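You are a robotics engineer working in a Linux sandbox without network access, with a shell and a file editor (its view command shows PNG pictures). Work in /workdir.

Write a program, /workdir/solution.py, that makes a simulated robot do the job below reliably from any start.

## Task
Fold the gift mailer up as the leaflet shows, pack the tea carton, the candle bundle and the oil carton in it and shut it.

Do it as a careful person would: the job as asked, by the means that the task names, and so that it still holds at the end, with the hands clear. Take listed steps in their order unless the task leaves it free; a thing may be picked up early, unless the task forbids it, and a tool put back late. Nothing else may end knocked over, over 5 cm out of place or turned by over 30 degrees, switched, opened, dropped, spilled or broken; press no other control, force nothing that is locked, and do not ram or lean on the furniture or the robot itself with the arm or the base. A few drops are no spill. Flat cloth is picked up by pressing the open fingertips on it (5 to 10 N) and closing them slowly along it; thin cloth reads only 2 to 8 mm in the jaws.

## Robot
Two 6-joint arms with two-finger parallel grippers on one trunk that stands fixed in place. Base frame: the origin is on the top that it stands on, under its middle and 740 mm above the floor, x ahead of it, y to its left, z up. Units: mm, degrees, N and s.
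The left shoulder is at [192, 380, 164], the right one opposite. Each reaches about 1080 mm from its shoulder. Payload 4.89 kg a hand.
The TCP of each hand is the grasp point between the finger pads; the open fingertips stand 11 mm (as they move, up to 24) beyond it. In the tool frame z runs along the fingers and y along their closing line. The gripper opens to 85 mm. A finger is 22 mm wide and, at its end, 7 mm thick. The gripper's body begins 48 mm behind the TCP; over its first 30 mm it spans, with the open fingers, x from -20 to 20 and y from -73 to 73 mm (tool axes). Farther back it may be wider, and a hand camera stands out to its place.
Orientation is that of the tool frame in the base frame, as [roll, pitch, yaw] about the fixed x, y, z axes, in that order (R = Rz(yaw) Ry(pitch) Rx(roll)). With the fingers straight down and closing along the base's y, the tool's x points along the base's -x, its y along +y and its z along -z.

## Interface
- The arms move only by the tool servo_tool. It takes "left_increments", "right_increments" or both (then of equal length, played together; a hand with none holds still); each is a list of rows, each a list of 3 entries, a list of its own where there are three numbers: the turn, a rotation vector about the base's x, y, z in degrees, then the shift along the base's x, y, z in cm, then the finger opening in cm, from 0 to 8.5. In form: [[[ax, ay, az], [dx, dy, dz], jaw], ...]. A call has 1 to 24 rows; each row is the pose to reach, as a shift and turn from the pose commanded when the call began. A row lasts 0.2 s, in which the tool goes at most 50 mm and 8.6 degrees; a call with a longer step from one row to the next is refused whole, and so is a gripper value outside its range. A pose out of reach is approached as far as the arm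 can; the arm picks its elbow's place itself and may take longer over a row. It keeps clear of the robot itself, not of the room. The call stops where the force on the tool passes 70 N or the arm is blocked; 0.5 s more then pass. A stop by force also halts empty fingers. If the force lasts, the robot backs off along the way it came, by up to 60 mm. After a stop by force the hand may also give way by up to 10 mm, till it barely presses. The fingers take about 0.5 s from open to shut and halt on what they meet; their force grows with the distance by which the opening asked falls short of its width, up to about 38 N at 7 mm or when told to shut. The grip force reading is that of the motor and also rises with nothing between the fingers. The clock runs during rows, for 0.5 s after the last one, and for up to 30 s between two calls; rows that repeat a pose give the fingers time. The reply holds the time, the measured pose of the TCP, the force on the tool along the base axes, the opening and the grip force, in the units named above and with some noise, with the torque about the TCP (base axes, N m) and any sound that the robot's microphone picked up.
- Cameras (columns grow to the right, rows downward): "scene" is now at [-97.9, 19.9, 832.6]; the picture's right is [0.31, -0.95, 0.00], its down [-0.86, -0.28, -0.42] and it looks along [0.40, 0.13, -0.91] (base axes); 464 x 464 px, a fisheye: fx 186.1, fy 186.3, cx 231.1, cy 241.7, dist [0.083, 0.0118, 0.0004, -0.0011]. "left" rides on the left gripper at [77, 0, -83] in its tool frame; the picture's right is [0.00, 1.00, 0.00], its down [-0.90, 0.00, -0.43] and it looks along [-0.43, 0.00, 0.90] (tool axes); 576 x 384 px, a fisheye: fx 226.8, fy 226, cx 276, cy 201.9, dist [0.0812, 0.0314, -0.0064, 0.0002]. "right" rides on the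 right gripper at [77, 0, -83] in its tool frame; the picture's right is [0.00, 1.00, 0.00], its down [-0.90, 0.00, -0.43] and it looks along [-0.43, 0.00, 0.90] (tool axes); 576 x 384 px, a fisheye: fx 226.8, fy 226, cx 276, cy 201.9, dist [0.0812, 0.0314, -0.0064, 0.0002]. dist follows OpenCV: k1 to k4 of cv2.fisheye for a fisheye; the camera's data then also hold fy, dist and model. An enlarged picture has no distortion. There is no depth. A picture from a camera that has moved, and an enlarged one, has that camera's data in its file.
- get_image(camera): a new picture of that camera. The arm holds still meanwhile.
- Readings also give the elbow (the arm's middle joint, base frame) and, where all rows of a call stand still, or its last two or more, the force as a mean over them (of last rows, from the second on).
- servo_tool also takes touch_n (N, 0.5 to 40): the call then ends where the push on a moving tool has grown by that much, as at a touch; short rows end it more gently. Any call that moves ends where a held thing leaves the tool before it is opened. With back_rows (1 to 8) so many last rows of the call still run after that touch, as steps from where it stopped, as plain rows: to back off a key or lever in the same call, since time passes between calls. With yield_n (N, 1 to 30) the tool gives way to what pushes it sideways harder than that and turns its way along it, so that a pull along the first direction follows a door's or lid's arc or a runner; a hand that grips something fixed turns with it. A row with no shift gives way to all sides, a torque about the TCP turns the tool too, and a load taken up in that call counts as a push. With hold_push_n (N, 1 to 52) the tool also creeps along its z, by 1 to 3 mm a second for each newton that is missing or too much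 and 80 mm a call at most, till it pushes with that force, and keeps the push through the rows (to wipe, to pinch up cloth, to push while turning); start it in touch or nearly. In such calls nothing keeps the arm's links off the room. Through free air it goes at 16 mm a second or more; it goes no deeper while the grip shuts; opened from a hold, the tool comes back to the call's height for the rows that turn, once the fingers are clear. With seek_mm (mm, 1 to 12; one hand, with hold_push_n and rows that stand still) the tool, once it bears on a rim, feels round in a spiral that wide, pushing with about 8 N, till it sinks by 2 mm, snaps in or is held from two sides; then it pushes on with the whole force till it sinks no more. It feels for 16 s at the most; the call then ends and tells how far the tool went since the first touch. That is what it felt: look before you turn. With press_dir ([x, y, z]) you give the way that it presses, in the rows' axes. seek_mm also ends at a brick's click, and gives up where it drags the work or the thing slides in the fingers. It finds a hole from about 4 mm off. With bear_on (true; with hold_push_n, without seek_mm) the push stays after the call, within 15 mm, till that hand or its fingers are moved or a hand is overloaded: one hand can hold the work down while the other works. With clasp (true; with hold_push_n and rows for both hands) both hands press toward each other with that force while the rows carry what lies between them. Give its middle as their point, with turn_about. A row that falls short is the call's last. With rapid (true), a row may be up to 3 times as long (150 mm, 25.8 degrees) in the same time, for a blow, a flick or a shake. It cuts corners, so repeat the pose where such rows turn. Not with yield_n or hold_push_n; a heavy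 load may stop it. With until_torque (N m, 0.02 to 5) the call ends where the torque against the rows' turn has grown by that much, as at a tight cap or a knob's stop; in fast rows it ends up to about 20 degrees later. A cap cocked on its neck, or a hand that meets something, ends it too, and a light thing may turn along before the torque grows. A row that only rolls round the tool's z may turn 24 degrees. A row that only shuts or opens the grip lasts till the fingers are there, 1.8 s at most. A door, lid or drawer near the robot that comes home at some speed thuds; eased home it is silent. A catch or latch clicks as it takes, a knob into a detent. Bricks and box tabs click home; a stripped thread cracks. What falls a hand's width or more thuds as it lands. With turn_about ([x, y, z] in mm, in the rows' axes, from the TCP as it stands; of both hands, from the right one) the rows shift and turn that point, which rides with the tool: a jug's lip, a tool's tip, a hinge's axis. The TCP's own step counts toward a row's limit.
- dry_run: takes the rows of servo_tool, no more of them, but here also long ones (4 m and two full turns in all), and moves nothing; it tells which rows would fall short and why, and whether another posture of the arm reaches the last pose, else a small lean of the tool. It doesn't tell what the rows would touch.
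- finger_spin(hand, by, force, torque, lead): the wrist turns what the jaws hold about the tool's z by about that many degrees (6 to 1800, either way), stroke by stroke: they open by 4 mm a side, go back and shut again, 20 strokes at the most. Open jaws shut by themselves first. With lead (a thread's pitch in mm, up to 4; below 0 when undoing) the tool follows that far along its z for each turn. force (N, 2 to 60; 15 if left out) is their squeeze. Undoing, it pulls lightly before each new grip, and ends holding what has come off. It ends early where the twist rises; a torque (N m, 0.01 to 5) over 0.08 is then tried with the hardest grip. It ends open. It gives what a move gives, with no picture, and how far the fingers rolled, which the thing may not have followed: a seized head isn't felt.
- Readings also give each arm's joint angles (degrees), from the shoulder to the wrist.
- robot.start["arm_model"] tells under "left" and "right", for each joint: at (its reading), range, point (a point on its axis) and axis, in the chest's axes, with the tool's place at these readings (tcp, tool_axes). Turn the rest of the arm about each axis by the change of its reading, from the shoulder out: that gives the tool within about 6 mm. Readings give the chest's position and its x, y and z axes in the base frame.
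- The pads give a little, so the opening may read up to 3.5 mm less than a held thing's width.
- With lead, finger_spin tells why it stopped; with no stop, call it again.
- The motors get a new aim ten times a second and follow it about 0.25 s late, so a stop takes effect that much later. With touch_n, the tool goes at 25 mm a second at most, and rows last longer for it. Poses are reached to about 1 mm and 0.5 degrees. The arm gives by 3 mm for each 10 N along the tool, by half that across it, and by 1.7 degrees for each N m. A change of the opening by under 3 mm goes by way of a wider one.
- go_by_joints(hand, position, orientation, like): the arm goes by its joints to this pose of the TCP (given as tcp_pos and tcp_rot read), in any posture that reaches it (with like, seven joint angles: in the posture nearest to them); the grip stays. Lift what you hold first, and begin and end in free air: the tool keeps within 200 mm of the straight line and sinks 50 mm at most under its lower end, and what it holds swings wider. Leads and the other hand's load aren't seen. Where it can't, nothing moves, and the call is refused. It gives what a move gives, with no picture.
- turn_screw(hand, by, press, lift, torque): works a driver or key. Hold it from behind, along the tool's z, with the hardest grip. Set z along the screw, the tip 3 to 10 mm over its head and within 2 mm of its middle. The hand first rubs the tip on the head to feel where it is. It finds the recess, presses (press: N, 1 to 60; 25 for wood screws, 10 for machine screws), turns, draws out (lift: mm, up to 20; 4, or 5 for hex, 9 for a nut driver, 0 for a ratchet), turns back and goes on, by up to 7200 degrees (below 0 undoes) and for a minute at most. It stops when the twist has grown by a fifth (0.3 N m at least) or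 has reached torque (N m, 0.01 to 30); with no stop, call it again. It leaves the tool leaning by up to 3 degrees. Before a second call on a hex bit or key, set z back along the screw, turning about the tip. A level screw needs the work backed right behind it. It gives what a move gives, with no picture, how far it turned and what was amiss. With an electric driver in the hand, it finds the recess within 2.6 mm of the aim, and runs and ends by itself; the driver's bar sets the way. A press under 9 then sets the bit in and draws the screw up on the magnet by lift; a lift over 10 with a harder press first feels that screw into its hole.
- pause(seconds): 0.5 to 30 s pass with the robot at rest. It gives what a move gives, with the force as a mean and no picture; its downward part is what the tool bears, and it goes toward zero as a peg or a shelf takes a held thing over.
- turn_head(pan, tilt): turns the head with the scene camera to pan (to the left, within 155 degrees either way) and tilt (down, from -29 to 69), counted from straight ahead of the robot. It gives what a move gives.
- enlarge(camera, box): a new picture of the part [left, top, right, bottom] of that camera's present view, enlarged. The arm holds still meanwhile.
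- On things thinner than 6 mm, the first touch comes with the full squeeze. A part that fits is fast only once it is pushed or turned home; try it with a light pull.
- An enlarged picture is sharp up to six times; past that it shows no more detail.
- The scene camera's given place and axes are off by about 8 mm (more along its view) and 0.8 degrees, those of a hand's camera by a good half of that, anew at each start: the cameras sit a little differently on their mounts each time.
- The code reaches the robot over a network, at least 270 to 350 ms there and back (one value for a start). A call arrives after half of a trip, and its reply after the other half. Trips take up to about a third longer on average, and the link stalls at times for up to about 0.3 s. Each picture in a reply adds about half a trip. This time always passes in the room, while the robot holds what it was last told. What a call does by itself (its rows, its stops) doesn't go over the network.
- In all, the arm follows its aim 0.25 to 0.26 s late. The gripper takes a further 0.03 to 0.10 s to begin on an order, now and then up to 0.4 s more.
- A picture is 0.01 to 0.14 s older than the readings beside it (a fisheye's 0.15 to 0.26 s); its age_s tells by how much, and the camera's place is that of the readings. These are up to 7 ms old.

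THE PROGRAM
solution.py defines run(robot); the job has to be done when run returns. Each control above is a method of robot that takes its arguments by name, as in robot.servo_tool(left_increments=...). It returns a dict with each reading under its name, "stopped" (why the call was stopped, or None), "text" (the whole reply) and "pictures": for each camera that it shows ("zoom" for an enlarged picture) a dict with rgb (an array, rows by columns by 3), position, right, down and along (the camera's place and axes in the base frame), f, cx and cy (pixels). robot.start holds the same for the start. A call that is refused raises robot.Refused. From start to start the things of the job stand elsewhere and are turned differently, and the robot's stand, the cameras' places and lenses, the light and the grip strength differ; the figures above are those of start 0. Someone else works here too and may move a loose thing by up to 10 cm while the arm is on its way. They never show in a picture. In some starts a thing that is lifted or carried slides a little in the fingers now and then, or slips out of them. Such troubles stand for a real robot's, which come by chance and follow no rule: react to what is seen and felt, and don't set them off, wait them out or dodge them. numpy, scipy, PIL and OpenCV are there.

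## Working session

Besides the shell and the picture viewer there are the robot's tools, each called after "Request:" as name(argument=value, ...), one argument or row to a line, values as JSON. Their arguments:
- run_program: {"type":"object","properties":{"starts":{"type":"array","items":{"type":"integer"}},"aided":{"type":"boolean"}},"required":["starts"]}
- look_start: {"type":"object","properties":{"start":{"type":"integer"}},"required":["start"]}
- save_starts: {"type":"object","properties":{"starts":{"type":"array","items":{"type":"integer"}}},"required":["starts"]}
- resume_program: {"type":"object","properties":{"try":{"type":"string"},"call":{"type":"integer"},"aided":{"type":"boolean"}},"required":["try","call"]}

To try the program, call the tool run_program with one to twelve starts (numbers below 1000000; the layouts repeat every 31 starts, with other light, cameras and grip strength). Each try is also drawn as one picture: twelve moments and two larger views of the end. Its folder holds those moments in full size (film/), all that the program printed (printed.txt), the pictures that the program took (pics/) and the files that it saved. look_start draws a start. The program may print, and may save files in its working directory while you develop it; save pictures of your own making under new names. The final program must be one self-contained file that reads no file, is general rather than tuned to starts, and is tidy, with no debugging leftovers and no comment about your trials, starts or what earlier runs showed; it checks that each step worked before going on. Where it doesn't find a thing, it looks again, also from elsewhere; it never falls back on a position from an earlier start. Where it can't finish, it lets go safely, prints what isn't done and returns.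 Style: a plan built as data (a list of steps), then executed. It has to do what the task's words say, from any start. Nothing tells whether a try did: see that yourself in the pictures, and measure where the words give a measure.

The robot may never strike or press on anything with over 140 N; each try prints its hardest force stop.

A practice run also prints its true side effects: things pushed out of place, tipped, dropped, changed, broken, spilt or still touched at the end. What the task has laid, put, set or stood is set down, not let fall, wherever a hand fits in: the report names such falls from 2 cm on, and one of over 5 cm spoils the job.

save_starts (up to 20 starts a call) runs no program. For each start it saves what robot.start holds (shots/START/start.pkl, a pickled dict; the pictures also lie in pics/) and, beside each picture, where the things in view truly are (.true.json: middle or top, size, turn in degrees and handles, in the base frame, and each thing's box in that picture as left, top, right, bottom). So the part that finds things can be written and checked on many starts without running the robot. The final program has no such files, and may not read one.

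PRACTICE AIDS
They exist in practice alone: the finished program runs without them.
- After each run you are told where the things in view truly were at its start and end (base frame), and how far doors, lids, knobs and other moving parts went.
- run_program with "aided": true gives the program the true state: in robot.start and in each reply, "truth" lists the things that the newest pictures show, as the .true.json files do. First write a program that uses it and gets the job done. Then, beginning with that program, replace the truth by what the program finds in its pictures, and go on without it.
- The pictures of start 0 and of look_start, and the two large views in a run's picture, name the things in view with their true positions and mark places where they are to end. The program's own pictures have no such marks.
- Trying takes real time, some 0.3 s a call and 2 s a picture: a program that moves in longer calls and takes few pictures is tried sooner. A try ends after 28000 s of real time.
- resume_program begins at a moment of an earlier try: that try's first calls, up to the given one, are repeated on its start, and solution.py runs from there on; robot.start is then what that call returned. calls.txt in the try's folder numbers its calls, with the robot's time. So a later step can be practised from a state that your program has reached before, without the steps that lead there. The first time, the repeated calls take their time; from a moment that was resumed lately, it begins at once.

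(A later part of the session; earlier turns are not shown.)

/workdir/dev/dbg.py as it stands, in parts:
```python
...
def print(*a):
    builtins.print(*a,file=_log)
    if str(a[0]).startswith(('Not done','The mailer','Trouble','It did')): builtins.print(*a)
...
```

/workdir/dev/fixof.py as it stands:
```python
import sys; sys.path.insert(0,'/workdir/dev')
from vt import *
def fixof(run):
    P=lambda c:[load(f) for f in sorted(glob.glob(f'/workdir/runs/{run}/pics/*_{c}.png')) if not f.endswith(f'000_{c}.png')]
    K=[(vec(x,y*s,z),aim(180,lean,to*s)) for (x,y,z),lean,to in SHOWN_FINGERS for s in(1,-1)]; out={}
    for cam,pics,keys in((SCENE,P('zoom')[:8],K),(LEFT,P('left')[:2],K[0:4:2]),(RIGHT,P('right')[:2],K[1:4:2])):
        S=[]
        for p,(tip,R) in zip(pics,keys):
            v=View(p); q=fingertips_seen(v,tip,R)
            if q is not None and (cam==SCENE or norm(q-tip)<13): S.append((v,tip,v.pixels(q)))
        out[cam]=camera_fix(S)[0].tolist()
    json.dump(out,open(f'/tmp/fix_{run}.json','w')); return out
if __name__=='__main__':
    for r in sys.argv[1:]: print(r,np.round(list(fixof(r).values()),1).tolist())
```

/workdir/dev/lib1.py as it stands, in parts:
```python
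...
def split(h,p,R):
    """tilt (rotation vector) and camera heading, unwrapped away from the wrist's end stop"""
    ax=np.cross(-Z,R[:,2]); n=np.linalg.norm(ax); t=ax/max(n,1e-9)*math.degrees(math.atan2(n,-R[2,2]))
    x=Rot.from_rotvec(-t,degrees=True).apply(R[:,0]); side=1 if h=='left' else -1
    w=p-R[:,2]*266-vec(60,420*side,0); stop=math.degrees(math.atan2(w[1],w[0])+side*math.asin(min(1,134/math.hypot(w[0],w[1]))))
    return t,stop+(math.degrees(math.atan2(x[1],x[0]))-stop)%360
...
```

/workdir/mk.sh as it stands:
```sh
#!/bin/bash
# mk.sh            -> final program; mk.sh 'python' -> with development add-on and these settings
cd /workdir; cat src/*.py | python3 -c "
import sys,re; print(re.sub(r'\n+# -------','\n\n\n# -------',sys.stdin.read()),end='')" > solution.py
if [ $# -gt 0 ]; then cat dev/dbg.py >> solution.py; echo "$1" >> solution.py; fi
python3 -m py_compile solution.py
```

View /tmp/ends.png

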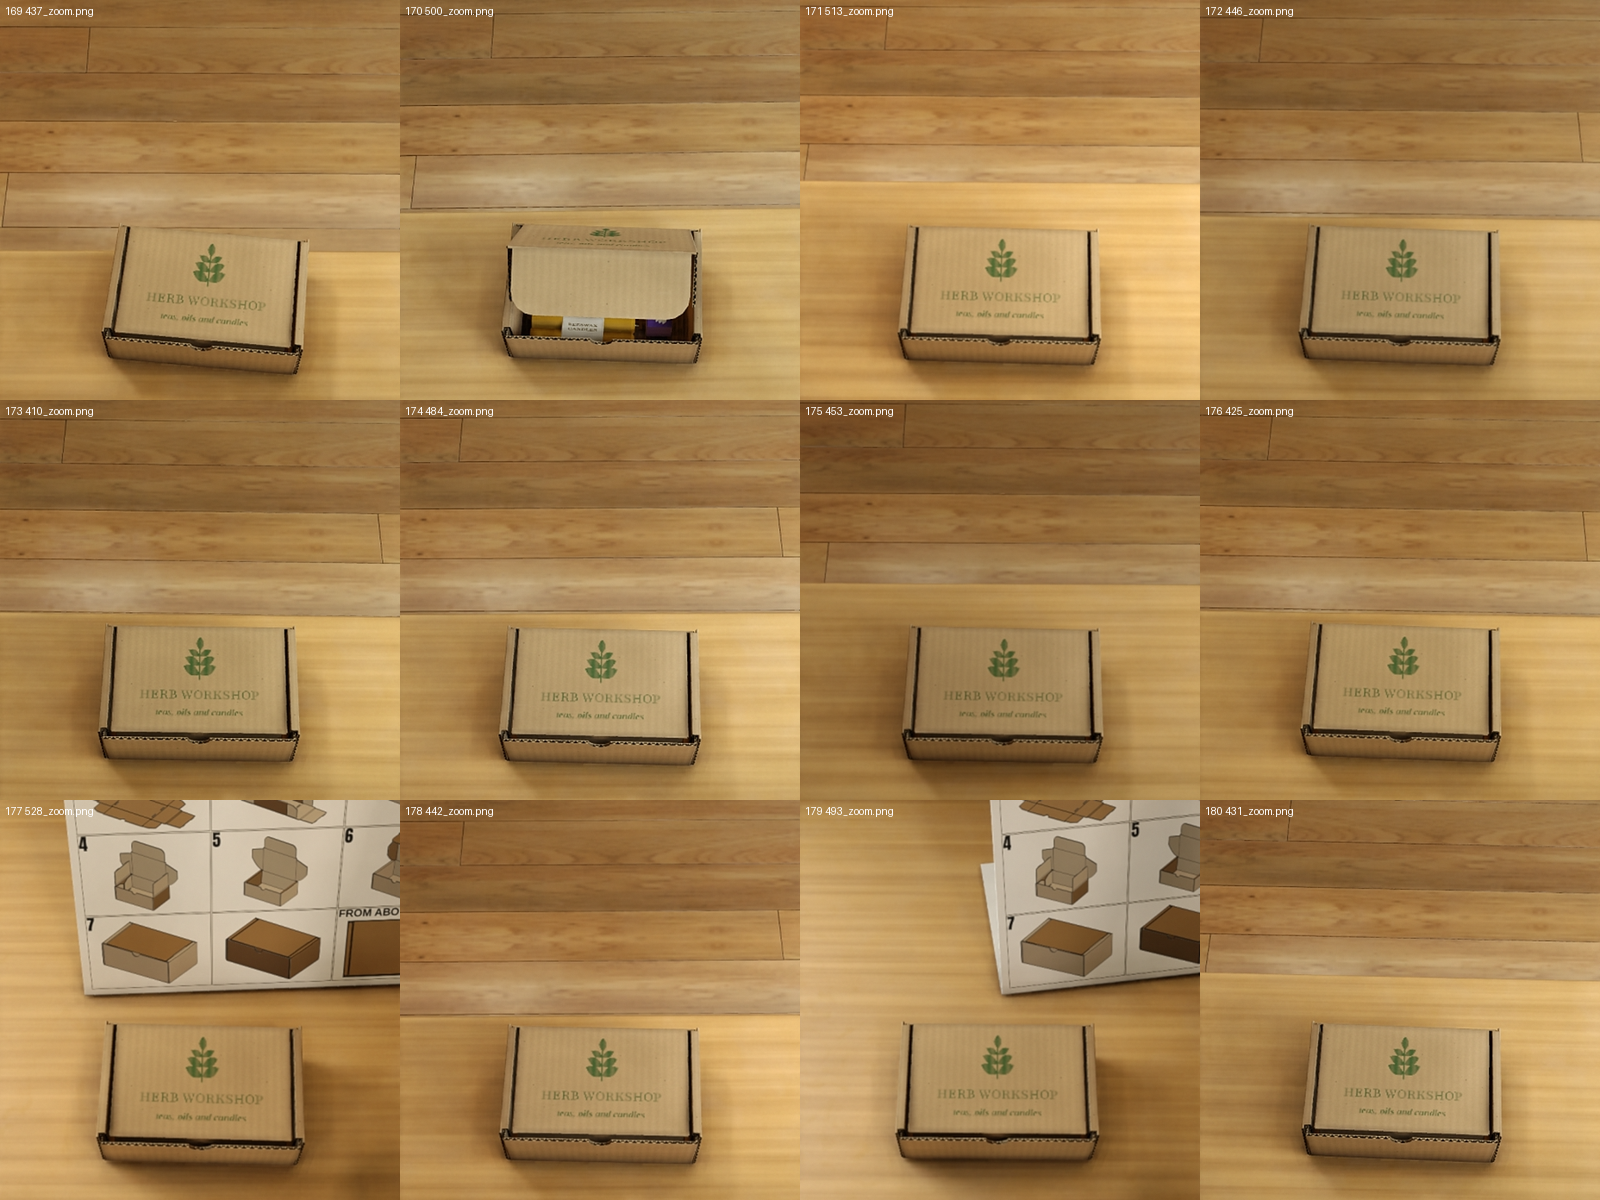

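```bash
cd /workdir && python3 - <<'E'
import glob
from PIL import Image, ImageDraw
fs=sorted(glob.glob('runs/106_start170/pics/*.png'))
fs=[f for f in fs if int(f.split('/')[-1][:3])>=423]
print([f.split('/')[-1] for f in fs])
fs=[f for f in fs if 'zoom' in f][-16:]
W=Image.new('RGB',(1600,1600))
for i,f in enumerate(fs):
    im=Image.open(f).convert('RGB').resize((400,400)); ImageDraw.Draw(im).text((5,5),f[-12:],fill='white')
    W.paste(im,(i%4*400,i//4*400))
W.save('/tmp/a.png')
E
cat src/h_lid.py src/d_job.py
```

```text
['423_zoom.png', '424_zoom.png', '428_zoom.png', '440_zoom.png', '443_zoom.png', '455_zoom.png', '457_zoom.png', '463_zoom.png', '483_zoom.png', '485_zoom.png', '486_zoom.png', '487_zoom.png', '498_zoom.png', '499_zoom.png', '500_zoom.png']

# ---------------------------------------------------------------- the lid
# Lid angles are slopes here: 0 lies flat behind the box, 90 stands upright, 180 is shut.

LID_HINGE, LID_LENGTH, WORKING_SLOPE = vec(0, 65, 69.4), 119.5, 58


def slope(angle):
    return vec(0, cos(angle), sin(angle))


def astride(hand, angle):
    """The tool with its wrist up that slope, closing across it, and its camera toward the hand's own side."""
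    return aim(90 + 90 * hand.side, 90 - angle, 90)


def on_tuck(box, hand, lid, tuck, gap=0, back=0, step=25):
    """The fingers astride the free edge of the tuck flap."""
    R = turn(slope(lid + tuck + 90) * 15 * hand.side) @ astride(hand, lid + tuck)
    return box.key(LID_HINGE + slope(lid) * LID_LENGTH + slope(lid + tuck) * 28 - R[:, 2] * back, R, gap, step)


def pinch_tuck(job, hand):
    lid, tuck = job.angles['back'] + job.angles['lid'], job.angles['tuck']
    hand.travel(job.box.key((-120 * hand.side, 150, 290), astride(hand, lid + tuck), 70), 290)
    box = job.hover(hand, on_tuck(Frame(0, 0, 0), hand, lid, tuck, 70, 82), 250)
    key = partial(on_tuck, box, hand, lid, tuck)
    hand.go(key(70), key(10), *[key(0)] * 3)
    hand.go(on_tuck(box, hand, WORKING_SLOPE, 0))


def fold_wing(job, side):
    """The other hand holds the lid by its tuck flap while this one folds the wing over."""
    hand, sign, out = side_hand(job, side)
    step_aside(job, side)
    pinch_tuck(job, hand.other)
    box, R, face = job.box, aim(20 * sign - 90, 40, out + 20 * sign), slope(WORKING_SLOPE + 90)

    def key(angle, radius=45, clear=0, step=14):
        along, onward = X * sign * cos(angle) + face * sin(angle), face * cos(angle) - X * sign * sin(angle)
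        point = LID_HINGE + slope(WORKING_SLOPE) * 66 + X * sign * 87 + along * radius - onward * (CARD / 2 + clear)
        return box.key(behind(point, onward, R), R, 0, step)

    hand.go(box.key((220 * sign, 60, 170), R), key(0, 110, 25, 30), key(0, 42, 22), *map(key, range(0, 81, 20)))
    hand.go(key(100), key(120), key(135), key(152, step=5))
    job.rig.pause(DWELL)
    hand.go(*map(key, (135, 115, 95, 75)), box.key((220 * sign, 30, 170), R))
    step_aside(job, side)
    hand.other.go(*[on_tuck(box, hand.other, WORKING_SLOPE, 0, 60, back) for back in (0, 82)],
                  box.key((-220 * sign, 120, 280), astride(hand.other, WORKING_SLOPE)))
    step_aside(job, hand.other.name)


def hold_wall(job, side):
    """Bear on the top of a side wall with both fingertips, well apart."""
    hand, sign, out = side_hand(job, side)
    R, gap = aim(out, 18, out), 55
    tip = vec(104 * sign, -22, 71)
    box = job.hover(hand, (tip + (40 * sign, 0, 70), R, gap), 190)
    hand.go(box.key(tip + Z * 25, R, gap))
    hand.lower(box.key(tip + Z * 6, R, gap, 10))
    job.holder = hand, None
    hand.bear(30)
    if abs(hand.tip[2] - tip[2]) > 7 or hand.force[2] < 18:
        raise Trouble('the hand does not bear on the wall')


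def fold_tuck(job):
    hand = job.hands[RIGHT]
    pinch_tuck(job, hand)
    key = partial(on_tuck, job.box, hand)
    hand.go(*[key(WORKING_SLOPE + (30 - WORKING_SLOPE) * share, 125 * share) for share in np.linspace(0, 1, 9)[1:]])
    job.rig.pause(DWELL)
    hand.go(*[key(30 + 45 * share, 125 - 55 * share) for share in np.linspace(0, 1, 7)[1:]])
    hand.go(key(75, 70, 50), key(75, 70, 70), key(75, 70, 70, 57))


def shut_lid(job):
    """One finger tips the lid over, the other steers the tuck flap in behind the front wall."""
    hand, box = job.hands[RIGHT], job.box

    def on_lid(lid, wrist, gap=0, along=83.5, step=12):
        touch = LID_HINGE + slope(lid) * along - slope(lid + 90) * CARD / 2
        return box.key(touch + slope(wrist + 90) * gap / 2, astride(hand, wrist), gap, step)

    def on_both(lid, tuck):
        corner = LID_HINGE + slope(lid) * LID_LENGTH
        rear = corner - slope(lid) * 36 - slope(lid + 90) * CARD / 2
        front = corner + slope(lid + tuck) * 36 - slope(lid + tuck + 90) * CARD / 2
        return box.key((rear + front) / 2, astride(hand, lid + tuck / 2 - 90), norm(front - rear), 12)

    hand.go(box.key((30, 20, 290), astride(hand, 100)), box.key((0, 150, 260), astride(hand, 75)),
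            on_lid(46, 60, 0, 140, 30), on_lid(48, 60, 0, 98, 30))
    hand.go(*[on_lid(lid, 58, 0, 95) for lid in (60, 75, 90, 105, 115)])
    hand.go(on_lid(122, 58, 0, 88), on_lid(128, 62), on_lid(134, 68, 68))
    hand.go(*[on_both(138, tuck) for tuck in (80, 95, 105, 114)])
    hand.go(*[on_both(lid, 112) for lid in (145, 150, 155, 160)])
    hand.go(*[on_lid(lid, wrist, 65) for lid, wrist in ((160, 120), (160, 100), (162, 78), (170, 78), (177, 78))])
    hand.press(12, 6)
    hand.shift(Z * 60, 4)
    step_aside(job, RIGHT)
    job.release()

# ---------------------------------------------------------------- what the robot knows

# Poses in which the left fingertips stand out against the table; the right hand mirrors them.
SHOWN_FINGERS = [((330, 110, 35), 45, 90), ((200, 140, 35), 35, 15), ((330, 330, 35), 35, 0), ((300, 130, 200), 45, 90)]


class Job:
    """The robot, the mailer as last seen, and which hand holds it down."""

    def __init__(self, robot):
        self.rig = Rig(robot)
        self.hands = self.rig.hands
        self.fixes = {camera: np.zeros(6) for camera in (SCENE, LEFT, RIGHT)}
        self.wide, self.clutter, self.site = None, None, None
        self.box, self.angles, self.holder = None, dict.fromkeys(NAMES[1:], 0), None
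        self.last_seen, self.locked = {}, set()

    def park(self, *hands, height=300):
        self.rig.travel({hand: hand.park for hand in hands or self.hands.values()
                         if norm(hand.here.tip - hand.park.tip) > 30}, height)

    def release(self):
        """Lift the hand that holds the mailer down."""
        if self.holder:
            hand, self.holder = self.holder[0], None
            hand.lift_off()
            self.park(hand, height=220)

    def withdraw(self):
        """Both hands let go, the one that holds the mailer down last."""
        holder, self.holder = self.holder, None
        moves = [hand.give_room for hand in self.hands.values() if 'other arm' in hand.shortfall]
        for hand in sorted(self.hands.values(), key=lambda hand: bool(holder) and hand is holder[0]):
            moves += [hand.back_out, partial(self.park, hand)]
        for move in moves:
            try:
                move()
            except Trouble as trouble:
                print(f'While withdrawing: {trouble}')

    def view(self, camera):
        return View(self.rig.call('get_image', camera=camera)['pictures'][camera], self.fixes[camera])

    def arms(self):
        return np.vstack([hand.links() for hand in self.hands.values()])

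    def look_round(self, pan=0):
        self.rig.call('turn_head', pan=pan, tilt=65)
        self.wide = self.view(SCENE).sort_colours(self.arms())

    def close_view(self, points, margin):
        """An enlarged picture of these points, with a margin in pixels."""
        pixels = self.wide.pixels(np.array(points))
        half = np.ptp(pixels, axis=0).max() / 2 + margin
        middle = np.clip((pixels.min(0) + pixels.max(0)) / 2, half, len(self.wide.rgb) - half)
        box = np.rint(np.r_[middle - half, middle + half]).astype(int).tolist()
        return View(self.rig.call('enlarge', camera=SCENE, box=box)['pictures']['zoom'], self.fixes[SCENE])

    def mailer_view(self, frame, states, margin):
        points = [Shape(self.wide, frame, {**self.angles, **state}).points for state in states]
        return self.close_view(np.vstack(points), margin).sort_colours(self.arms())

    def best_fit(self, view, frames, states):
        """The best fit from any of these places and states, and the state that is nearest to it."""
        shape = max((fit_shape(view, frame, {**self.angles, **state}, blurs)
                     for frame in frames for state in states for blurs in ((5, 4, 3, 2), (2,))),
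                    key=lambda shape: shape.merit(view).sum())
        return shape, min(states, key=lambda state: sum((shape.angles[name] - state[name]) ** 2 for name in state))

    def look(self, states=({},)):
        """Find the mailer again near where it was, and tell which of these states its hinges are in."""
        if self.box is None:
            return self.search(states)
        view = self.mailer_view(self.box, states, 8)
        shape, state = self.best_fit(view, [self.box], states)
        if shape.trust(view) < 0.86 or not shape.frame.near(self.box, 12, 5):
            view, (x, y, yaw), span = self.mailer_view(self.box, states, 28), self.box.row, np.arange(-125, 126, 5.)
            frames = [place for guess in (state, states[-1]) for place in search_shape(
                view, self.box, {**self.angles, **guess}, x + span, y + span, yaw + np.arange(-42, 43, 3), 2)]
            frame = self.best_fit(view, [shape.frame] + frames, [state, states[-1]])[0].frame
            view = self.mailer_view(frame, states, 8)
            shape, state = self.best_fit(view, [frame], states)
            if shape.trust(view) < 0.7:
                self.box = None
                raise Trouble('the mailer is not where it was')
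        self.box = shape.frame
        self.angles.update(state)
        return state

    def search(self, states):
        """Look for the mailer all over the table, with the head turned several ways if need be."""
        self.withdraw()
        for pan in (0, 30, -30):
            self.look_round(pan)
            frames = [place for state in (states[0], states[-1])[:len(states)] for place in search_shape(
                self.wide, Frame(200, 0, 0), {**self.angles, **state},
                np.arange(-60, 520, 10.), np.arange(-560, 561, 10.), np.arange(-180, 180, 4), 3)]
            for frame in frames:
                view = self.mailer_view(frame, states, 8)
                shape, _ = self.best_fit(view, [frame], states)
                if shape.trust(view) > 0.8:
                    self.box = shape.frame
                    if pan:
                        self.look_round()
                    return self.look(states)
        raise Trouble('the mailer is nowhere to be seen')

    def hover(self, hand, key, height):
        """Bring a hand to a key pose over the mailer, and make sure that the mailer has stayed."""
        before = self.box
        hand.travel(before.key(*key), height)
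        self.look()
        if not self.box.near(before, 12, 6):
            raise Trouble('the mailer has moved')
        return self.box


def calibrate(job):
    """Correct the given places of all three cameras by where they see the fingertips."""
    job.park(height=380)
    job.look_round()
    sightings = {camera: [] for camera in job.fixes}
    for (x, y, z), lean, to in SHOWN_FINGERS:
        job.rig.travel({hand: Key(vec(x, y * hand.side, z), aim(180, lean, to * hand.side))
                        for hand in job.hands.values()}, 150)
        job.rig.pause(0.5)
        for hand in job.hands.values():
            views = {SCENE: job.close_view([hand.tip], 30)}
            if len(sightings[hand.name]) < 2:
                views[hand.name] = job.view(hand.name)
            for camera, view in views.items():
                seen = fingertips_seen(view, hand.tip, hand.measured()[1])
                if seen is not None and (camera == SCENE or norm(seen - hand.tip) < 13):
                    sightings[camera].append((view, hand.tip, view.pixels(seen)))
    job.park()
    for camera, seen in sightings.items():
        fix, errors = camera_fix(seen)
        if camera == SCENE and np.sum(errors < 2.5) < 5:
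            raise Trouble('the fingertips are not seen well')
        job.fixes[camera] = fix
    job.look_round()
```

View /tmp/a.png

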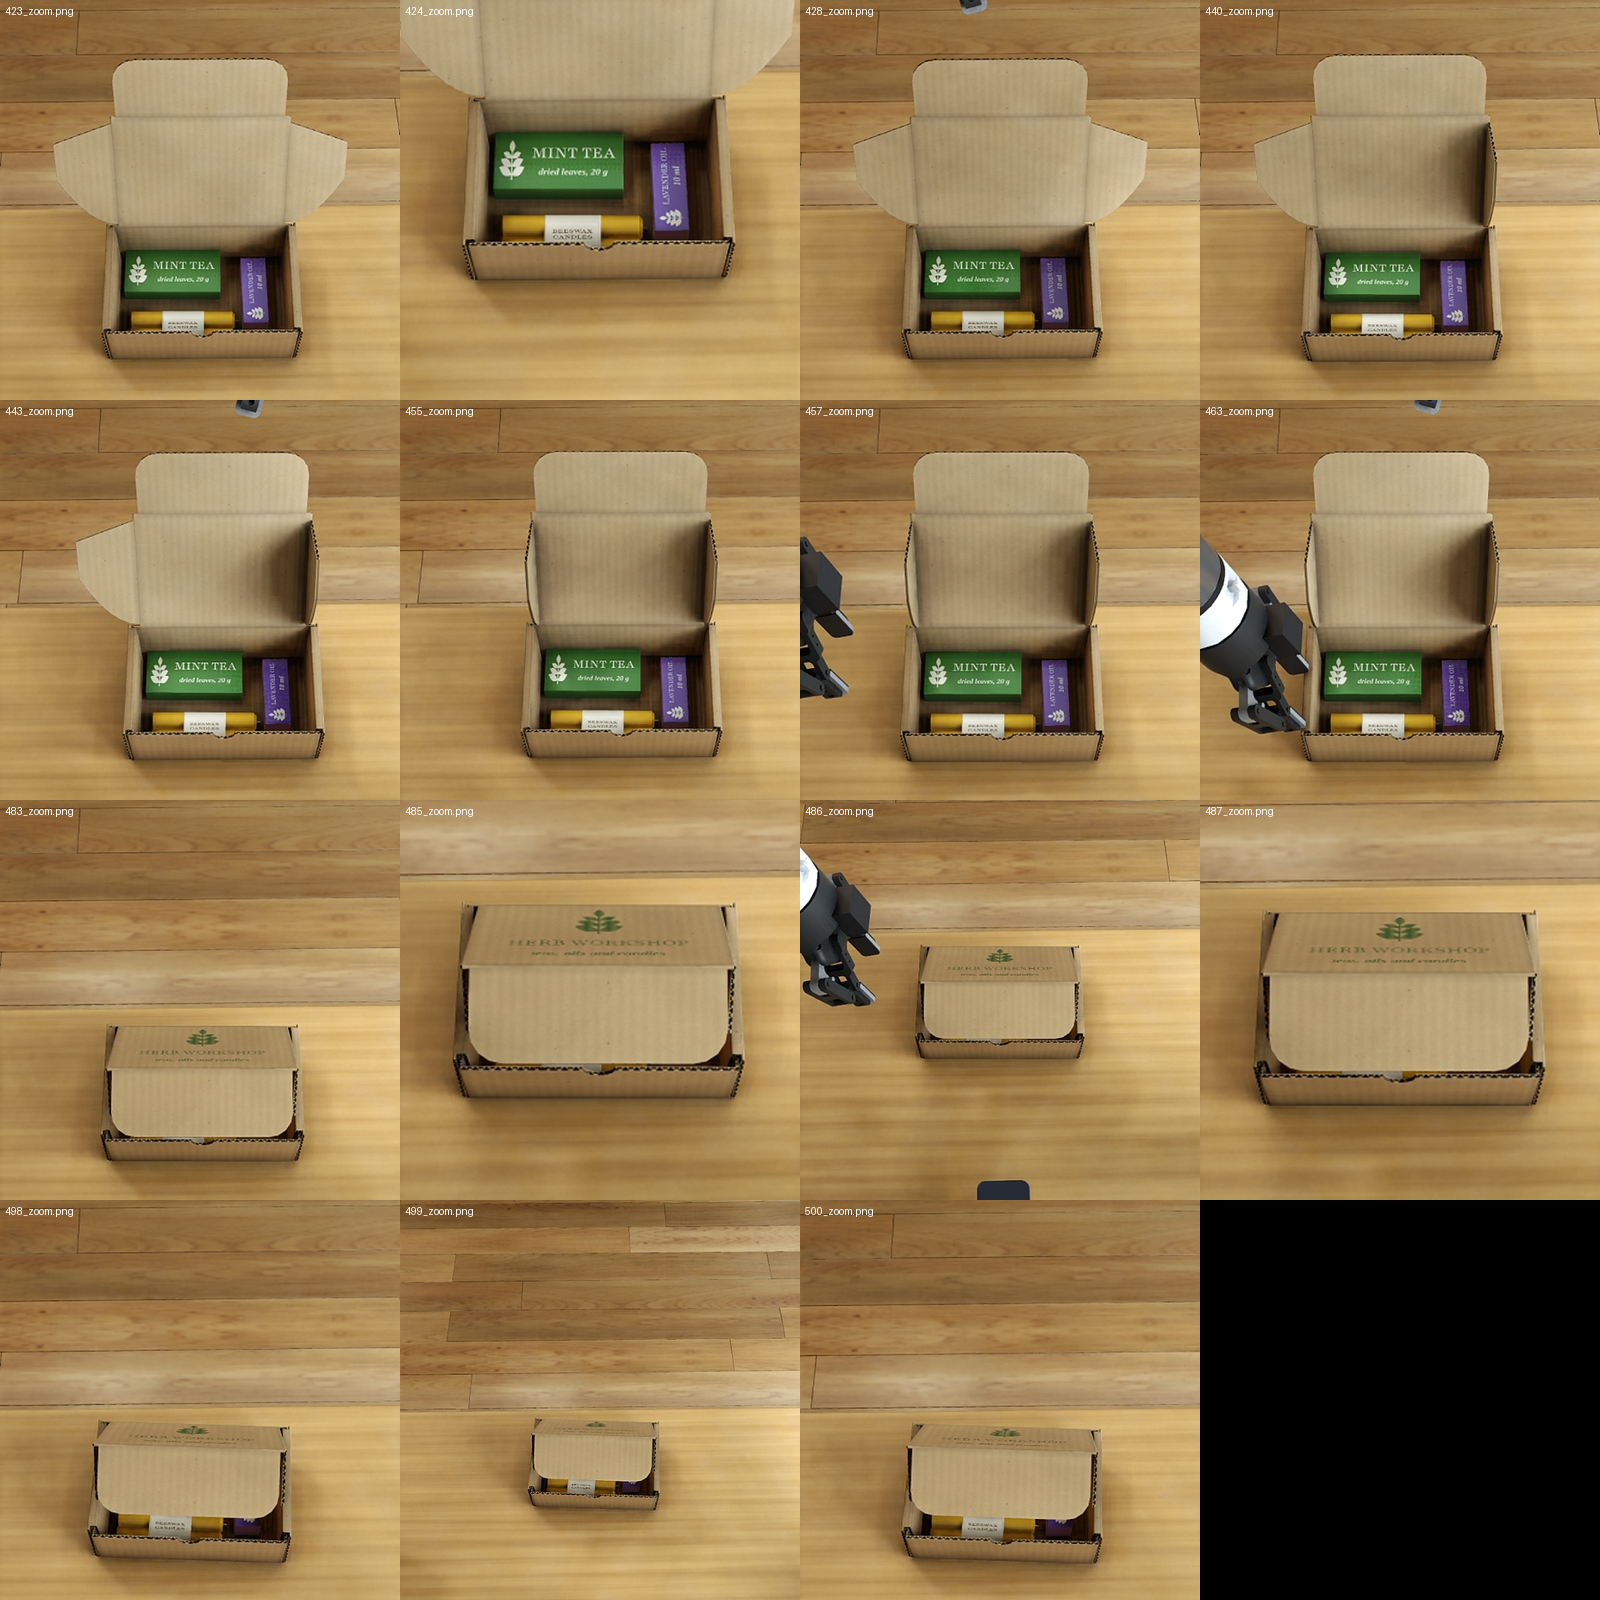

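```bash
cd /workdir && cat dev/ru.py; python3 dev/fixof.py 106_start170 && python3 dev/ru.py 'D.verbose=2; D.film=160; TRIES=1' "315:106_start170:371:fold the right wing"
```

```text
# ru.py 'settings' SITEX RUN:CALL:first[:last[:holder]] ...   resume points of tries that ran without the add-on
import sys,json,subprocess,glob,numpy as np
res=[]; 
for a in sys.argv[2:]:
    x,run,call,first,last,holder=(a.split(':')+['',''])[:6]; d='/workdir/runs/'+run; call=int(call); x=float(x)
    t=[float(l.split()[1]) for l in open(d+'/calls.txt') if l.split()[0]==str(call)][0]
    n=int(run.split('start')[1])%31
    goods={t['name']:[*t['centre'][:2],t['yaw']] for f in glob.glob(f'/workdir/shots/{n}/pics/*.true.json') for t in json.load(open(f))['things'] if t['name'] in('tea carton','candle bundle','oil carton')}
    site='Site(Frame(290,-15,0),[],Frame(315,0,-90),365)' if x==315 else 'Site(Frame(280,-15,0),[],Frame(272,0,-90),315)' if x==272 else f'Site(Frame(388,318,-20),[Frame(420,375,-28),Frame(385,402,-88),Frame(328,392,-92),Frame(272,260,-90)],Frame({x},0,-90),400)'
    res.append(dict(t=t,first=first,last=last,holder=holder,fix=json.load(open(f'/tmp/fix_{run}.json')),goods=goods,site=site))
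subprocess.run(['/workdir/mk.sh',f'D.res={res!r}\n'+sys.argv[1]],check=True)
106_start170 [[-0.6, 12.2, -19.3, 1.1, 0.4, 0.6], [-0.6, -4.9, 2.5, 0.1, 0.0, 0.1], [3.6, 4.2, -1.2, -0.1, 0.1, -0.0]]
```

Request:
resume_program(
  try="106_start170",
  call=371,
  aided=true,
)

```text
start 170: the program ran to its end; ended at 1104 s after 105 calls; force stops 0; side effects: none; picture: runs/107_start170/film.png
truly, at the start (base frame, mm): gift mailer middle [310.0, 286.0, 2.0], turned 100.0 degrees; tea carton middle [-16.0, 655.0, 18.0], turned 86.0 degrees; gift mailer inside top [306.0, 285.0, 3.0], turned 100.0 degrees; candle bundle middle [143.0, 639.0, 18.0], turned 81.0 degrees; oil carton middle [64.0, 647.0, 20.0], turned 86.0 degrees; gift mailer left inner wall middle [347.0, 83.0, 2.0], turned to 0.0 degrees (shut 90.0, open 0.0); gift mailer left front ear middle [425.0, 182.0, 2.0], turned to -0.0 degrees (shut 90.0, open 0.0); gift mailer left wall top middle [341.0, 119.0, 2.0], turned to 0.0 degrees (shut 90.0, open 0.0); gift mailer left outer wall middle [334.0, 156.0, 2.0], turned to 0.0 degrees (shut 90.0, open 0.0); gift mailer left back ear middle [239.0, 149.0, 2.0], turned to 0.0 degrees (shut 90.0, open 0.0); gift mailer front wall middle [404.0, 303.0, 2.0], turned to 0.0 degrees (shut 90.0, open 0.0); order board middle [69.0, 646.0, 4.0], turned 84.0 degrees; gift mailer left lid wing middle [143.0, 141.0, 2.0], turned to 0.0 degrees (shut 90.0, open 0.0); gift mailer back wall middle [216.0, 269.0, 2.0], turned to -0.0 degrees (shut 90.0, open 0.0); gift mailer right inner wall middle [273.0, 489.0, 2.0], turned to 0.0 degrees (shut 90.0, open 0.0); gift mailer right wall top middle [279.0, 453.0, 2.0], turned to 0.0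 degrees (shut 90.0, open 0.0)
truly, at the end (base frame, mm): gift mailer middle [314.0, -2.0, 2.0], turned -91.0 degrees; tea carton middle [347.0, 29.0, 13.0], turned -91.0 degrees; gift mailer inside top [318.0, -2.0, 3.0], turned -91.0 degrees; candle bundle middle [280.0, 19.0, 13.0], turned -92.0 degrees; oil carton middle [319.0, -59.0, 15.0], turned 0.0 degrees; order board middle [79.0, 646.0, 4.0], turned 85.0 degrees
truly, parts that move: gift mailer left inner wall turns from 90 (shut) to 0 (open) degrees: 0 at the start, 0 to 108.8 on the way, 97.9 at the end; gift mailer left front ear turns from 90 (shut) to 0 (open) degrees: -0 at the start, -27.9 to 152.1 on the way, 89.5 at the end; gift mailer left wall top turns from 90 (shut) to 0 (open) degrees: 0 at the start, -0.8 to 97.9 on the way, 81.4 at the end; gift mailer left outer wall turns from 90 (shut) to 0 (open) degrees: 0 at the start, 0 to 90.4 on the way, 89.7 at the end; gift mailer left back ear turns from 90 (shut) to 0 (open) degrees: 0 at the start, -74.9 to 149.8 on the way, 89.6 at the end; gift mailer front wall turns from 90 (shut) to 0 (open) degrees: 0 at the start, 0 to 147 on the way, 83.9 at the end; gift mailer left lid wing turns from 90 (shut) to 0 (open) degrees: 0 at the start, 0 to 149.6 on the way, 89.1 at the end; gift mailer back wall turns from 90 (shut) to 0 (open) degrees: -0 at the start, -0 to 160.2 on the way, 91.1 at the end
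The mailer is folded, packed and shut.
```

```bash
cd /workdir; cp /tmp/solution_106.py solution.py; d=$(ls -d runs/*_start170 | tail -1); echo $d; sed -n '/ok fold the left wing/,$p' $d/log.txt | cut -c1-170; cat src/b_see.py
```

```text
runs/107_start170
[53] t=1017 ok fold the left wing in 
  [55] L:-146,-23,142 F(-0,-1,1) g55 R:230,-1,189 F(-0,1,-1) g0  | 315,-1,y-90 
  [58] L:-103,-22,96 F(-0,-0,0) g55 R:231,-1,189 F(0,1,-0) g0  | 315,-1,y-90 
  [60] L:-103,-22,78 F(-0,0,0) g55 R:231,-1,189 F(-1,-1,-0) g0  | 315,-1,y-90 
  [62] L:-103,-21,68 F(-0,-2,29) g57 R:231,-1,189 F(-0,1,2) g0  | 315,-1,y-90 
  [64] L:-103,-20,67 F(-1,-3,30) g57 R:119,150,290 F(0,-0,-0) g70  | 315,-1,y-90 
  [66] L:-103,-20,67 F(-1,-3,29) g57 R:21,182,263 F(-0,0,1) g70  | 315,-1,y-90 
  [69] L:-103,-20,67 F(-0,-3,30) g57 R:-1,144,193 F(0,0,-1) g3  | 315,-1,y-90 L-36
  [71] L:-103,-20,67 F(-1,-2,30) g57 R:-1,143,194 F(-4,0,-0) g3  | 315,-1,y-90 T3
  [73] L:-103,-20,67 F(-0,-3,30) g57 R:-1,144,142 F(-0,0,3) g3  | 315,-1,y-90 B84 L-54 T125
  [76] L:-103,-20,67 F(-2,-2,29) g57 R:-0,72,201 F(-1,1,2) g3  | 315,-1,y-90 B88 L-16 T72
  [78] L:-103,-20,67 F(-0,-3,29) g57 R:14,28,234 F(-0,-0,-0) g70  | 315,-1,y-90 L-28
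  [80] L:-103,-20,67 F(-1,-2,29) g57 R:1,130,139 F(-1,-0,0) g0  | 315,-2,y-90 
  [82] L:-104,-20,67 F(-1,-3,30) g57 R:1,28,156 F(1,1,-1) g0  | 315,-2,y-90 L24
  [84] L:-104,-20,67 F(-1,-2,30) g57 R:-1,-22,145 F(-1,2,0) g69  | 315,-2,y-90 L38
  [86] L:-104,-20,67 F(-1,-2,29) g57 R:0,-16,122 F(-0,-2,3) g42  | 315,-2,y-90 L44 T120
  [88] L:-104,-20,67 F(-1,-4,29) g57 R:-0,-30,88 F(-3,-0,1) g41  | 315,-2,y-90 L66
  [90] L:-103,-20,67 F(-1,-2,29) g57 R:0,-50,83 F(-1,-0,3) g65  | 314,-2,y-91 F84 L85 T93
  [92] L:-104,-20,67 F(0,-3,30) g57 R:0,-48,74 F(2,1,6) g66  | 314,-2,y-91 L91 T88
  [94] L:-104,-20,67 F(-1,-2,29) g57 R:0,-50,132 F(-0,-0,-0) g66  | 314,-2,y-91 
  [96] L:-103,-20,67 F(-1,-2,29) g57 R:229,-2,190 F(0,0,-0) g0  | 314,-2,y-91 B91
  [97] STOP row 4 (left hand): the held thing left the tool; 
  [98] L:-103,-22,78 F(-0,-0,0) g55 R:229,-2,190 F(0,-1,0) g0 touch | 314,-2,y-91 
  [100] L:-105,-22,187 F(-0,-0,1) g55 R:229,-2,190 F(-0,-0,1) g0  | 314,-2,y-91 
  [102] L:-792,38,301 F(0,-0,-1) g0 R:229,-2,190 F(0,-0,-0) g0  | 314,-2,y-91 
  [103] look1 err [1.0, 0.8, 0.4] [92, 88] | 314,-2,y-91 
[103] t=1096 ok tuck the flap in and shut the lid tea [-32, 32, 13] y0 t0 | can [-20, -34, 13] y-1 t0 | oil [57, 6, 15] y91 t0
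The mailer is folded, packed and shut.
  [105] L:-793,26,301 F(1,-0,-0) g0 R:790,44,300 F(0,-0,-1) g0  | 314,-2,y-91 

# ---------------------------------------------------------------- pictures

def blur(image, sigma):
    return cv2.GaussianBlur(image, (0, 0), sigma)


def sample(image, pixels):
    """The image's values at these pixels, and 0 outside it."""
    grid = pixels.reshape(-1, pixels.shape[-2], 2).astype(np.float32)
    values = cv2.remap(image, grid[..., 0], grid[..., 1], cv2.INTER_LINEAR)
    return values.reshape(pixels.shape[:-1] + image.shape[2:])


class View:
    """A picture with its camera; fix is the shift and turn that correct the camera's given place."""

    def __init__(self, picture, fix=np.zeros(6)):
        self.picture, self.rgb = picture, np.asarray(picture['rgb'], np.float32)
        self.correct(fix)

    def correct(self, fix):
        axes = np.array([self.picture[name] for name in ('right', 'down', 'along')], float).T
        self.eye, self.axes = np.array(self.picture['position']) + axes @ fix[:3], axes @ turn(fix[3:])
        return self

    def pixels(self, points):
        camera = self.picture
        x, y, z = np.moveaxis((points - self.eye) @ self.axes, -1, 0)
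        if camera.get('model') == 'fisheye':
            radius = np.hypot(x, y) + 1e-9
            angle = np.arctan2(radius, z)
            scale = angle * np.polyval([*camera['dist'][::-1], 1], angle ** 2) / radius
        else:
            scale = 1 / np.maximum(z, 1e-3)
        return np.stack([camera['cx'] + camera['f'] * x * scale,
                         camera['cy'] + camera.get('fy', camera['f']) * y * scale], -1)

    def from_above(self, xs, ys, z):
        """A grid of points at this height, and the logarithms of the colours seen there."""
        grid = np.stack(np.meshgrid(xs, ys, [z], indexing='ij'), -1)[:, :, 0]
        return grid, np.log(sample(blur(self.rgb, 0.6), self.pixels(grid)) + 8)

    def sort_colours(self, hiding=()):
        """Card is less saturated than wood. What is not brown, or is behind these points of the arms, is left out."""
        logs = np.log(blur(self.rgb, 0.6) + 8)
        self.light, self.tint = logs[..., 1], logs[..., 2] - logs[..., 0]
        wood = np.percentile(self.tint[self.rgb[..., 0] > 40], 25)
        foreign = (self.tint > wood + 0.66) | (logs[..., 1] > logs[..., 0])
        foreign = cv2.morphologyEx(foreign.astype(np.uint8), cv2.MORPH_OPEN, np.ones((4, 4)))
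        self.open = 1 - cv2.dilate(foreign, np.ones((5, 5))).astype(np.float32)
        for point in hiding:
            ray = (point - self.eye) @ self.axes
            if ray[2] > 0.3 * norm(ray):
                cv2.circle(self.open, np.rint(self.pixels(point)).astype(int).tolist(),
                           int(58 * self.picture['f'] / norm(ray)), 0, -1)
        return self


def fingertips_seen(view, tip, R):
    """Where the shut fingertips at tip show in the picture, as a point beside the expected one, or None."""
    ray = (tip - view.eye) / norm(tip - view.eye)
    ahead = R[:, 2] - ray * (ray @ R[:, 2])
    ahead /= norm(ahead)
    across = np.cross(ray, ahead)
    steps = np.arange(-50, 50.1, 0.25)
    grid = tip + steps[:, None, None] * ahead + steps[:, None] * across
    brown = sample(view.rgb[..., 0] - view.rgb[..., 2], view.pixels(grid))
    grey = (brown < 0.45 * np.percentile(brown, 70)).astype(np.uint8)
    count, labels, stats, _ = cv2.connectedComponentsWithStats(cv2.morphologyEx(grey, cv2.MORPH_OPEN, np.ones((9, 9))))
    if count < 2:
        return None
    hand = labels == 1 + stats[1:, cv2.CC_STAT_AREA].argmax()
    end = steps[hand.sum(1) > 20][-1:]
    if not len(end) or abs(end[0]) > 38:
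        return None
    rows = hand[(steps > end - 18) & (steps < end - 8)]
    low, high = steps[rows.argmax(1)], steps[::-1][rows[:, ::-1].argmax(1)]
    if not 11 < np.mean(high - low) < 36:
        return None
    corner = norm(vec(9, 6) * (ahead @ R[:, :2]))
    return tip + ahead * (end[0] - corner) + across * np.mean(low + high) / 2


def camera_fix(sightings):
    """The correction of a camera that best explains where it saw known points: (view, point, pixel)."""
    def misfit(fix):
        errors = [(view.correct(fix).pixels(point) - pixel) * norm(point - view.eye) / view.picture['f']
                  for view, point, pixel in sightings]
        return np.concatenate(errors + [fix / (6, 6, 9, 0.6, 0.6, 0.6) * 0.5])

    result = least_squares(misfit, least_squares(misfit, np.zeros(6), loss='soft_l1').x, loss='cauchy', f_scale=1.5)
    return result.x, norm(result.fun[:-6].reshape(-1, 2), 1)


class Shape:
    """The mailer in one pose, as one view should show it."""

    def __init__(self, view, frame, angles):
        self.frame, self.angles = frame, angles
        self.places = panel_places(frame, angles)
        R, t = (np.array(column)[MARK_PANEL] for column in zip(*self.places.values()))
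        points = np.einsum('nij,nj->ni', R, MARK_PLACE) + t
        self.points = points + R[..., 2] * np.sign(np.sum((view.eye - points) * R[..., 2], 1))[:, None] * CARD / 2
        self.ways = np.einsum('nij,nj->ni', R, MARK_WAY)
        self.pixels = view.pixels(self.points)
        along = view.pixels(self.points + self.ways) - self.pixels
        self.scale = norm(along, 1) + 1e-9
        self.along = along / self.scale[:, None]
        self.across = self.along[:, ::-1] * (1, -1)
        beside = np.cross(self.points - view.eye, self.ways)
        beside /= norm(beside, 1)[:, None] + 1e-9
        per_mm = np.sum((view.pixels(self.points + beside) - self.pixels) * self.across, 1)
        self.beside, self.per_mm = beside * np.sign(per_mm)[:, None], abs(per_mm)
        here, before, after = np.split(self.depths(view.eye, np.vstack(
            [self.points, self.points - 4 * self.beside, self.points + 4 * self.beside])), 3)
        self.shown = (here > 0.994) & (self.scale > 0.3 * self.scale.max())
        self.rim = np.isfinite(after) * 1. - np.isfinite(before)

    def depths(self, eye, points):
        """How far along the way from the eye to each point the first panel is met, as a share of that way."""
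        nearest = np.full(len(points), np.inf)
        for name, (R, t) in self.places.items():
            start, rays = (eye - t) @ R, (points - eye) @ R
            share = -start[2] / np.where(abs(rays[:, 2]) < 1e-6, 1e-6, rays[:, 2])
            corners = np.array(PANELS[name].outline)
            sides = np.roll(corners, -1, 0) - corners
            to = start[:2] + rays[:, None, :2] * share[:, None, None] - corners
            inside = (sides[:, 0] * to[..., 1] - sides[:, 1] * to[..., 0] > -norm(sides, 1)).all(1)
            nearest = np.where(inside, np.minimum(nearest, share), nearest)
        return nearest

    def evidence(self, view, offsets):
        """For each mark and each offset across it (in pixels): how much the picture shows that edge there,
        how much it shows any edge, both from 0 to 1, and whether nothing hides the spot."""
        spread = np.linspace(-5, 5, 5)[:, None] * self.scale[:, None, None, None] * self.along[:, None, None]
        grid = self.pixels[:, None, None] + offsets[:, None, None] * self.across[:, None, None] + spread
        grid = grid.reshape(len(grid), -1, 2)

        def profile(image, shift=0.):
            return sample(image, grid + shift * self.across[:, None]).reshape(len(grid), -1, 5).mean(-1)

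        def strength(value, half):
            return value ** 2 / (value ** 2 + half ** 2)

        before, after = profile(view.light, -2), profile(view.light, 2)
        line = np.maximum(0, (before + after) / 2 - profile(view.light))
        edge = strength(np.hypot(0.5 * (after - before), 1.5 * line), 0.06)
        rim = strength(np.maximum(0, (profile(view.tint, 1.2) - profile(view.tint, -1.2)) * self.rim[:, None]), 0.13)
        known = (profile(view.open) > 0.99) * self.shown[:, None]
        return np.where(self.rim[:, None] != 0, 0.75 * rim + 0.25 * edge, edge), edge, known

    def merit(self, view):
        """For each mark how much it speaks for this pose (above 0) or against it."""
        seen, edge, known = self.evidence(view, vec(-1, 0, 1))
        return (np.maximum(seen, 0.7 * edge).max(1) - 0.33) * known.all(1) * np.where(self.rim != 0, 1, 0.6)

    def trust(self, view):
        """The share of the edges that the picture shows where they should be."""
        merit = self.merit(view)
        return np.sum(merit > 0) / (np.count_nonzero(merit) + 3)

    def motions(self):
        """How each mark moves with x, y, yaw and each hinge angle."""
        columns = [np.tile(axis, (len(self.points), 1)) for axis in (X, Y)]
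        columns.append(np.cross(Z, self.points - self.frame.c) * math.radians(1))
        for name, hangs in zip(NAMES[1:], MARK_HANGS[1:]):
            (R, t), panel = self.places[name], PANELS[name]
            arms = self.points - t - R @ toward(panel.heading) * panel.hinge
            columns.append(np.cross(R @ toward(panel.heading - 90), arms) * hangs[:, None] * math.radians(1))
        return np.stack(columns, -1)


def fit_shape(view, frame, angles, first_blurs):
    """Draw the mailer's edges onto those in the picture; creased hinges may give a little."""
    start = np.r_[frame.row, [angles[name] for name in NAMES[1:]]]
    stiffness = 1 / np.r_[15, 15, 8, np.where(start[3:], 4, 0.7)] ** 2
    state = start.copy()
    for blur_px in (*first_blurs, 1.4, 1, 1, 0):
        shape = Shape(view, Frame(*state[:3]), dict(zip(NAMES[1:], state[3:])))
        if not blur_px:
            return shape
        offsets = np.linspace(-3.2, 3.2, 25) * blur_px
        seen, _, known = shape.evidence(view, offsets)
        slopes = np.einsum('ni,nij->nj', shape.beside, shape.motions()) * shape.per_mm[:, None]
        change = np.zeros(len(state))
        for _ in range(4):
            odds = seen ** 3 * known * np.exp(-0.5 * ((offsets - (slopes @ change)[:, None]) / blur_px) ** 2)
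            total = odds.sum(1) + 1e-9
            weights = total / (total + 1 / blur_px) * np.where(shape.rim != 0, 1, 0.4) / (1 + blur_px ** 2)
            normal = slopes.T @ (slopes * weights[:, None]) + np.diag(stiffness)
            pull = slopes.T @ (weights * (odds @ offsets) / total) + stiffness * (start - state)
            change = np.linalg.solve(normal, pull)
        state += change


def search_shape(view, frame, angles, xs, ys, yaws, count=4):
    """The few places among these where the mailer's outline fits best."""
    step = xs[1] - xs[0]
    shape = Shape(view, frame, angles)
    slope = np.dstack([cv2.Sobel(view.tint, cv2.CV_32F, *order) / 8 for order in ((1, 0), (0, 1))])
    slope *= (view.open / (norm(slope, 2) + 0.05))[..., None]
    slope = blur(slope, max(0.7, 0.6 * step * np.median(shape.scale)))
    shifts = np.stack(np.meshgrid(xs, ys, [0.], indexing='ij'), -1).reshape(-1, 1, 3)
    found = []
    for yaw in yaws:
        shape = Shape(view, Frame(*frame.c[:2], yaw), angles)
        use = np.flatnonzero(shape.shown * shape.rim)
        use = use[::1 + len(use) // 100]
        pixels = view.pixels(shape.points[use] - frame.c + shifts)
        inward = view.pixels((shape.points + shape.beside * shape.rim[:, None])[use] - frame.c + shifts) - pixels
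        scores = (np.sum(sample(slope, pixels) * inward, -1) / (norm(inward, -1) + 1e-9)).mean(1)
        found += [(scores[i], Frame(*shifts[i, 0, :2], yaw)) for i in np.argsort(-scores)[:count]]
    best = []
    for _, place in sorted(found, key=lambda item: -item[0]):
        if len(best) < count and not any(place.near(other, 25, 12) for other in best):
            best.append(place)
    return best


class Clutter:
    """Where the blank may not go: the leaflet, the walls, and round the given points of the goods."""
    CELLS = np.arange(-900, 901, 5.)

    def __init__(self, view, goods):
        grid, logs = view.from_above(self.CELLS, self.CELLS, 0)
        x, y = grid[..., 0], grid[..., 1]
        tones = logs - logs[..., :1] * (0, 1, 1)
        table = np.percentile(tones[(abs(x - 220) < 100) & (abs(y) < 350)], 20, 0)
        light, greener, bluer = np.moveaxis(tones - table, -1, 0)
        pale = np.maximum(0, greener).astype(np.float32) * (light > -0.7)
        paper = (cv2.morphologyEx(pale, cv2.MORPH_TOPHAT, np.ones((25, 25))) > 0.078) & (bluer > 0.24)
        off_robot = ((x > 370) | (x < -60) & (abs(y) > 60)) & (abs(y) < 440)
        blocked = (paper & off_robot).astype(np.uint8)
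        for operation, size in ((cv2.MORPH_OPEN, 2), (cv2.MORPH_CLOSE, 25), (cv2.MORPH_OPEN, 9)):
            blocked = cv2.morphologyEx(blocked, operation, np.ones((size, size)))
        for outline in cv2.findContours(blocked, cv2.RETR_EXTERNAL, cv2.CHAIN_APPROX_SIMPLE)[0]:
            cv2.fillConvexPoly(blocked, cv2.convexHull(outline), 1)
        if len(goods):
            board = cv2.convexHull(np.rint(goods[:, 1::-1] / 5 + 180).astype(np.int32))
            cv2.polylines(cv2.fillConvexPoly(blocked, board, 1), [board], True, 1, 10)
        self.room = 5 * (cv2.distanceTransform(1 - blocked, cv2.DIST_L2, 5)
                         - cv2.distanceTransform(blocked, cv2.DIST_L2, 5))

    def clearance(self, points):
        """The least distance to it of each row of points x + iy."""
        i, j = (np.clip(np.rint(part / 5).astype(int) + 180, 0, 360) for part in (points.real, points.imag))
        return self.room[i, j].min(-1)


def green(red, green, blue):
    return green - np.maximum(red, blue) > 0.14


def purple(red, green, blue):
    return (blue - green > 0.2) & (red - green > 0.07)


def yellow(red, green, blue):
    brown = red - blue > 0.3
    return (2 * green - red - blue > np.median((2 * green - red - blue)[brown]) + 0.36) & (red > green)


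def with_glare(patch, logs):
    """A patch of colour together with the pale print and glare that adjoin it."""
    near, tint = cv2.dilate(patch, np.ones((25, 25))) > 0, logs[..., 2] - logs[..., 0]
    ring = near & (patch == 0)
    pale = near & (tint > np.median(tint[ring]) + 0.3) & (logs[..., 0] > np.median(logs[ring, 0]) - 0.15)
    labels = cv2.connectedComponents(cv2.morphologyEx(patch | pale, cv2.MORPH_OPEN, np.ones((3, 3))))[1]
    return np.isin(labels, labels[(patch > 0) & (labels > 0)])


def find_item(view, item, middle, half, ground):
    """Where an item lies on the ground within half of middle, and by how many mm its outline is off; or None."""
    level = ground + item.size[2] / 2
    span = np.arange(-half, half, 1.25)
    grid, logs = view.from_above(middle[0] + span, middle[1] + span, level)
    mask = cv2.morphologyEx(item.colour(*np.moveaxis(logs, -1, 0)).astype(np.uint8), cv2.MORPH_OPEN, np.ones((4, 4)))
    count, labels = cv2.connectedComponents(cv2.dilate(mask, np.ones((item.bridge, item.bridge))))
    ways = np.array([toward(angle)[:2] for angle in range(0, 360, 10)])
    signs = np.array([(a, b, c) for a in (-1, 1) for b in (-1, 1) for c in (-1, 1)])
    found = []
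    for label in range(1, count):
        patch = mask * (labels == label)
        if not 0.15 < patch.sum() * 1.25 ** 2 / (item.size[0] * item.size[1]) < 2.5:
            continue
        points = grid[with_glare(patch, logs)][:, :2]
        centre, sides, angle = cv2.minAreaRect(points.astype(np.float32))
        extents = (points @ ways.T).max(0)

        def misfit(state):
            corners = Frame(*state[:3])(signs * item.size * (0.5, 0.5, item.edges) + Z * level) - view.eye
            seen = view.eye + corners * (level - view.eye[2]) / corners[:, 2:]
            return np.r_[(seen[:, :2] @ ways.T).max(0) + state[3] - extents, state[3]]

        result = least_squares(misfit, [*centre, angle + 90 * (sides[0] < sides[1]), 0], loss='soft_l1')
        found.append((Frame(*result.x[:3]), math.sqrt(np.mean(result.fun ** 2))))
    return min(found, key=lambda item: item[1], default=None)
```

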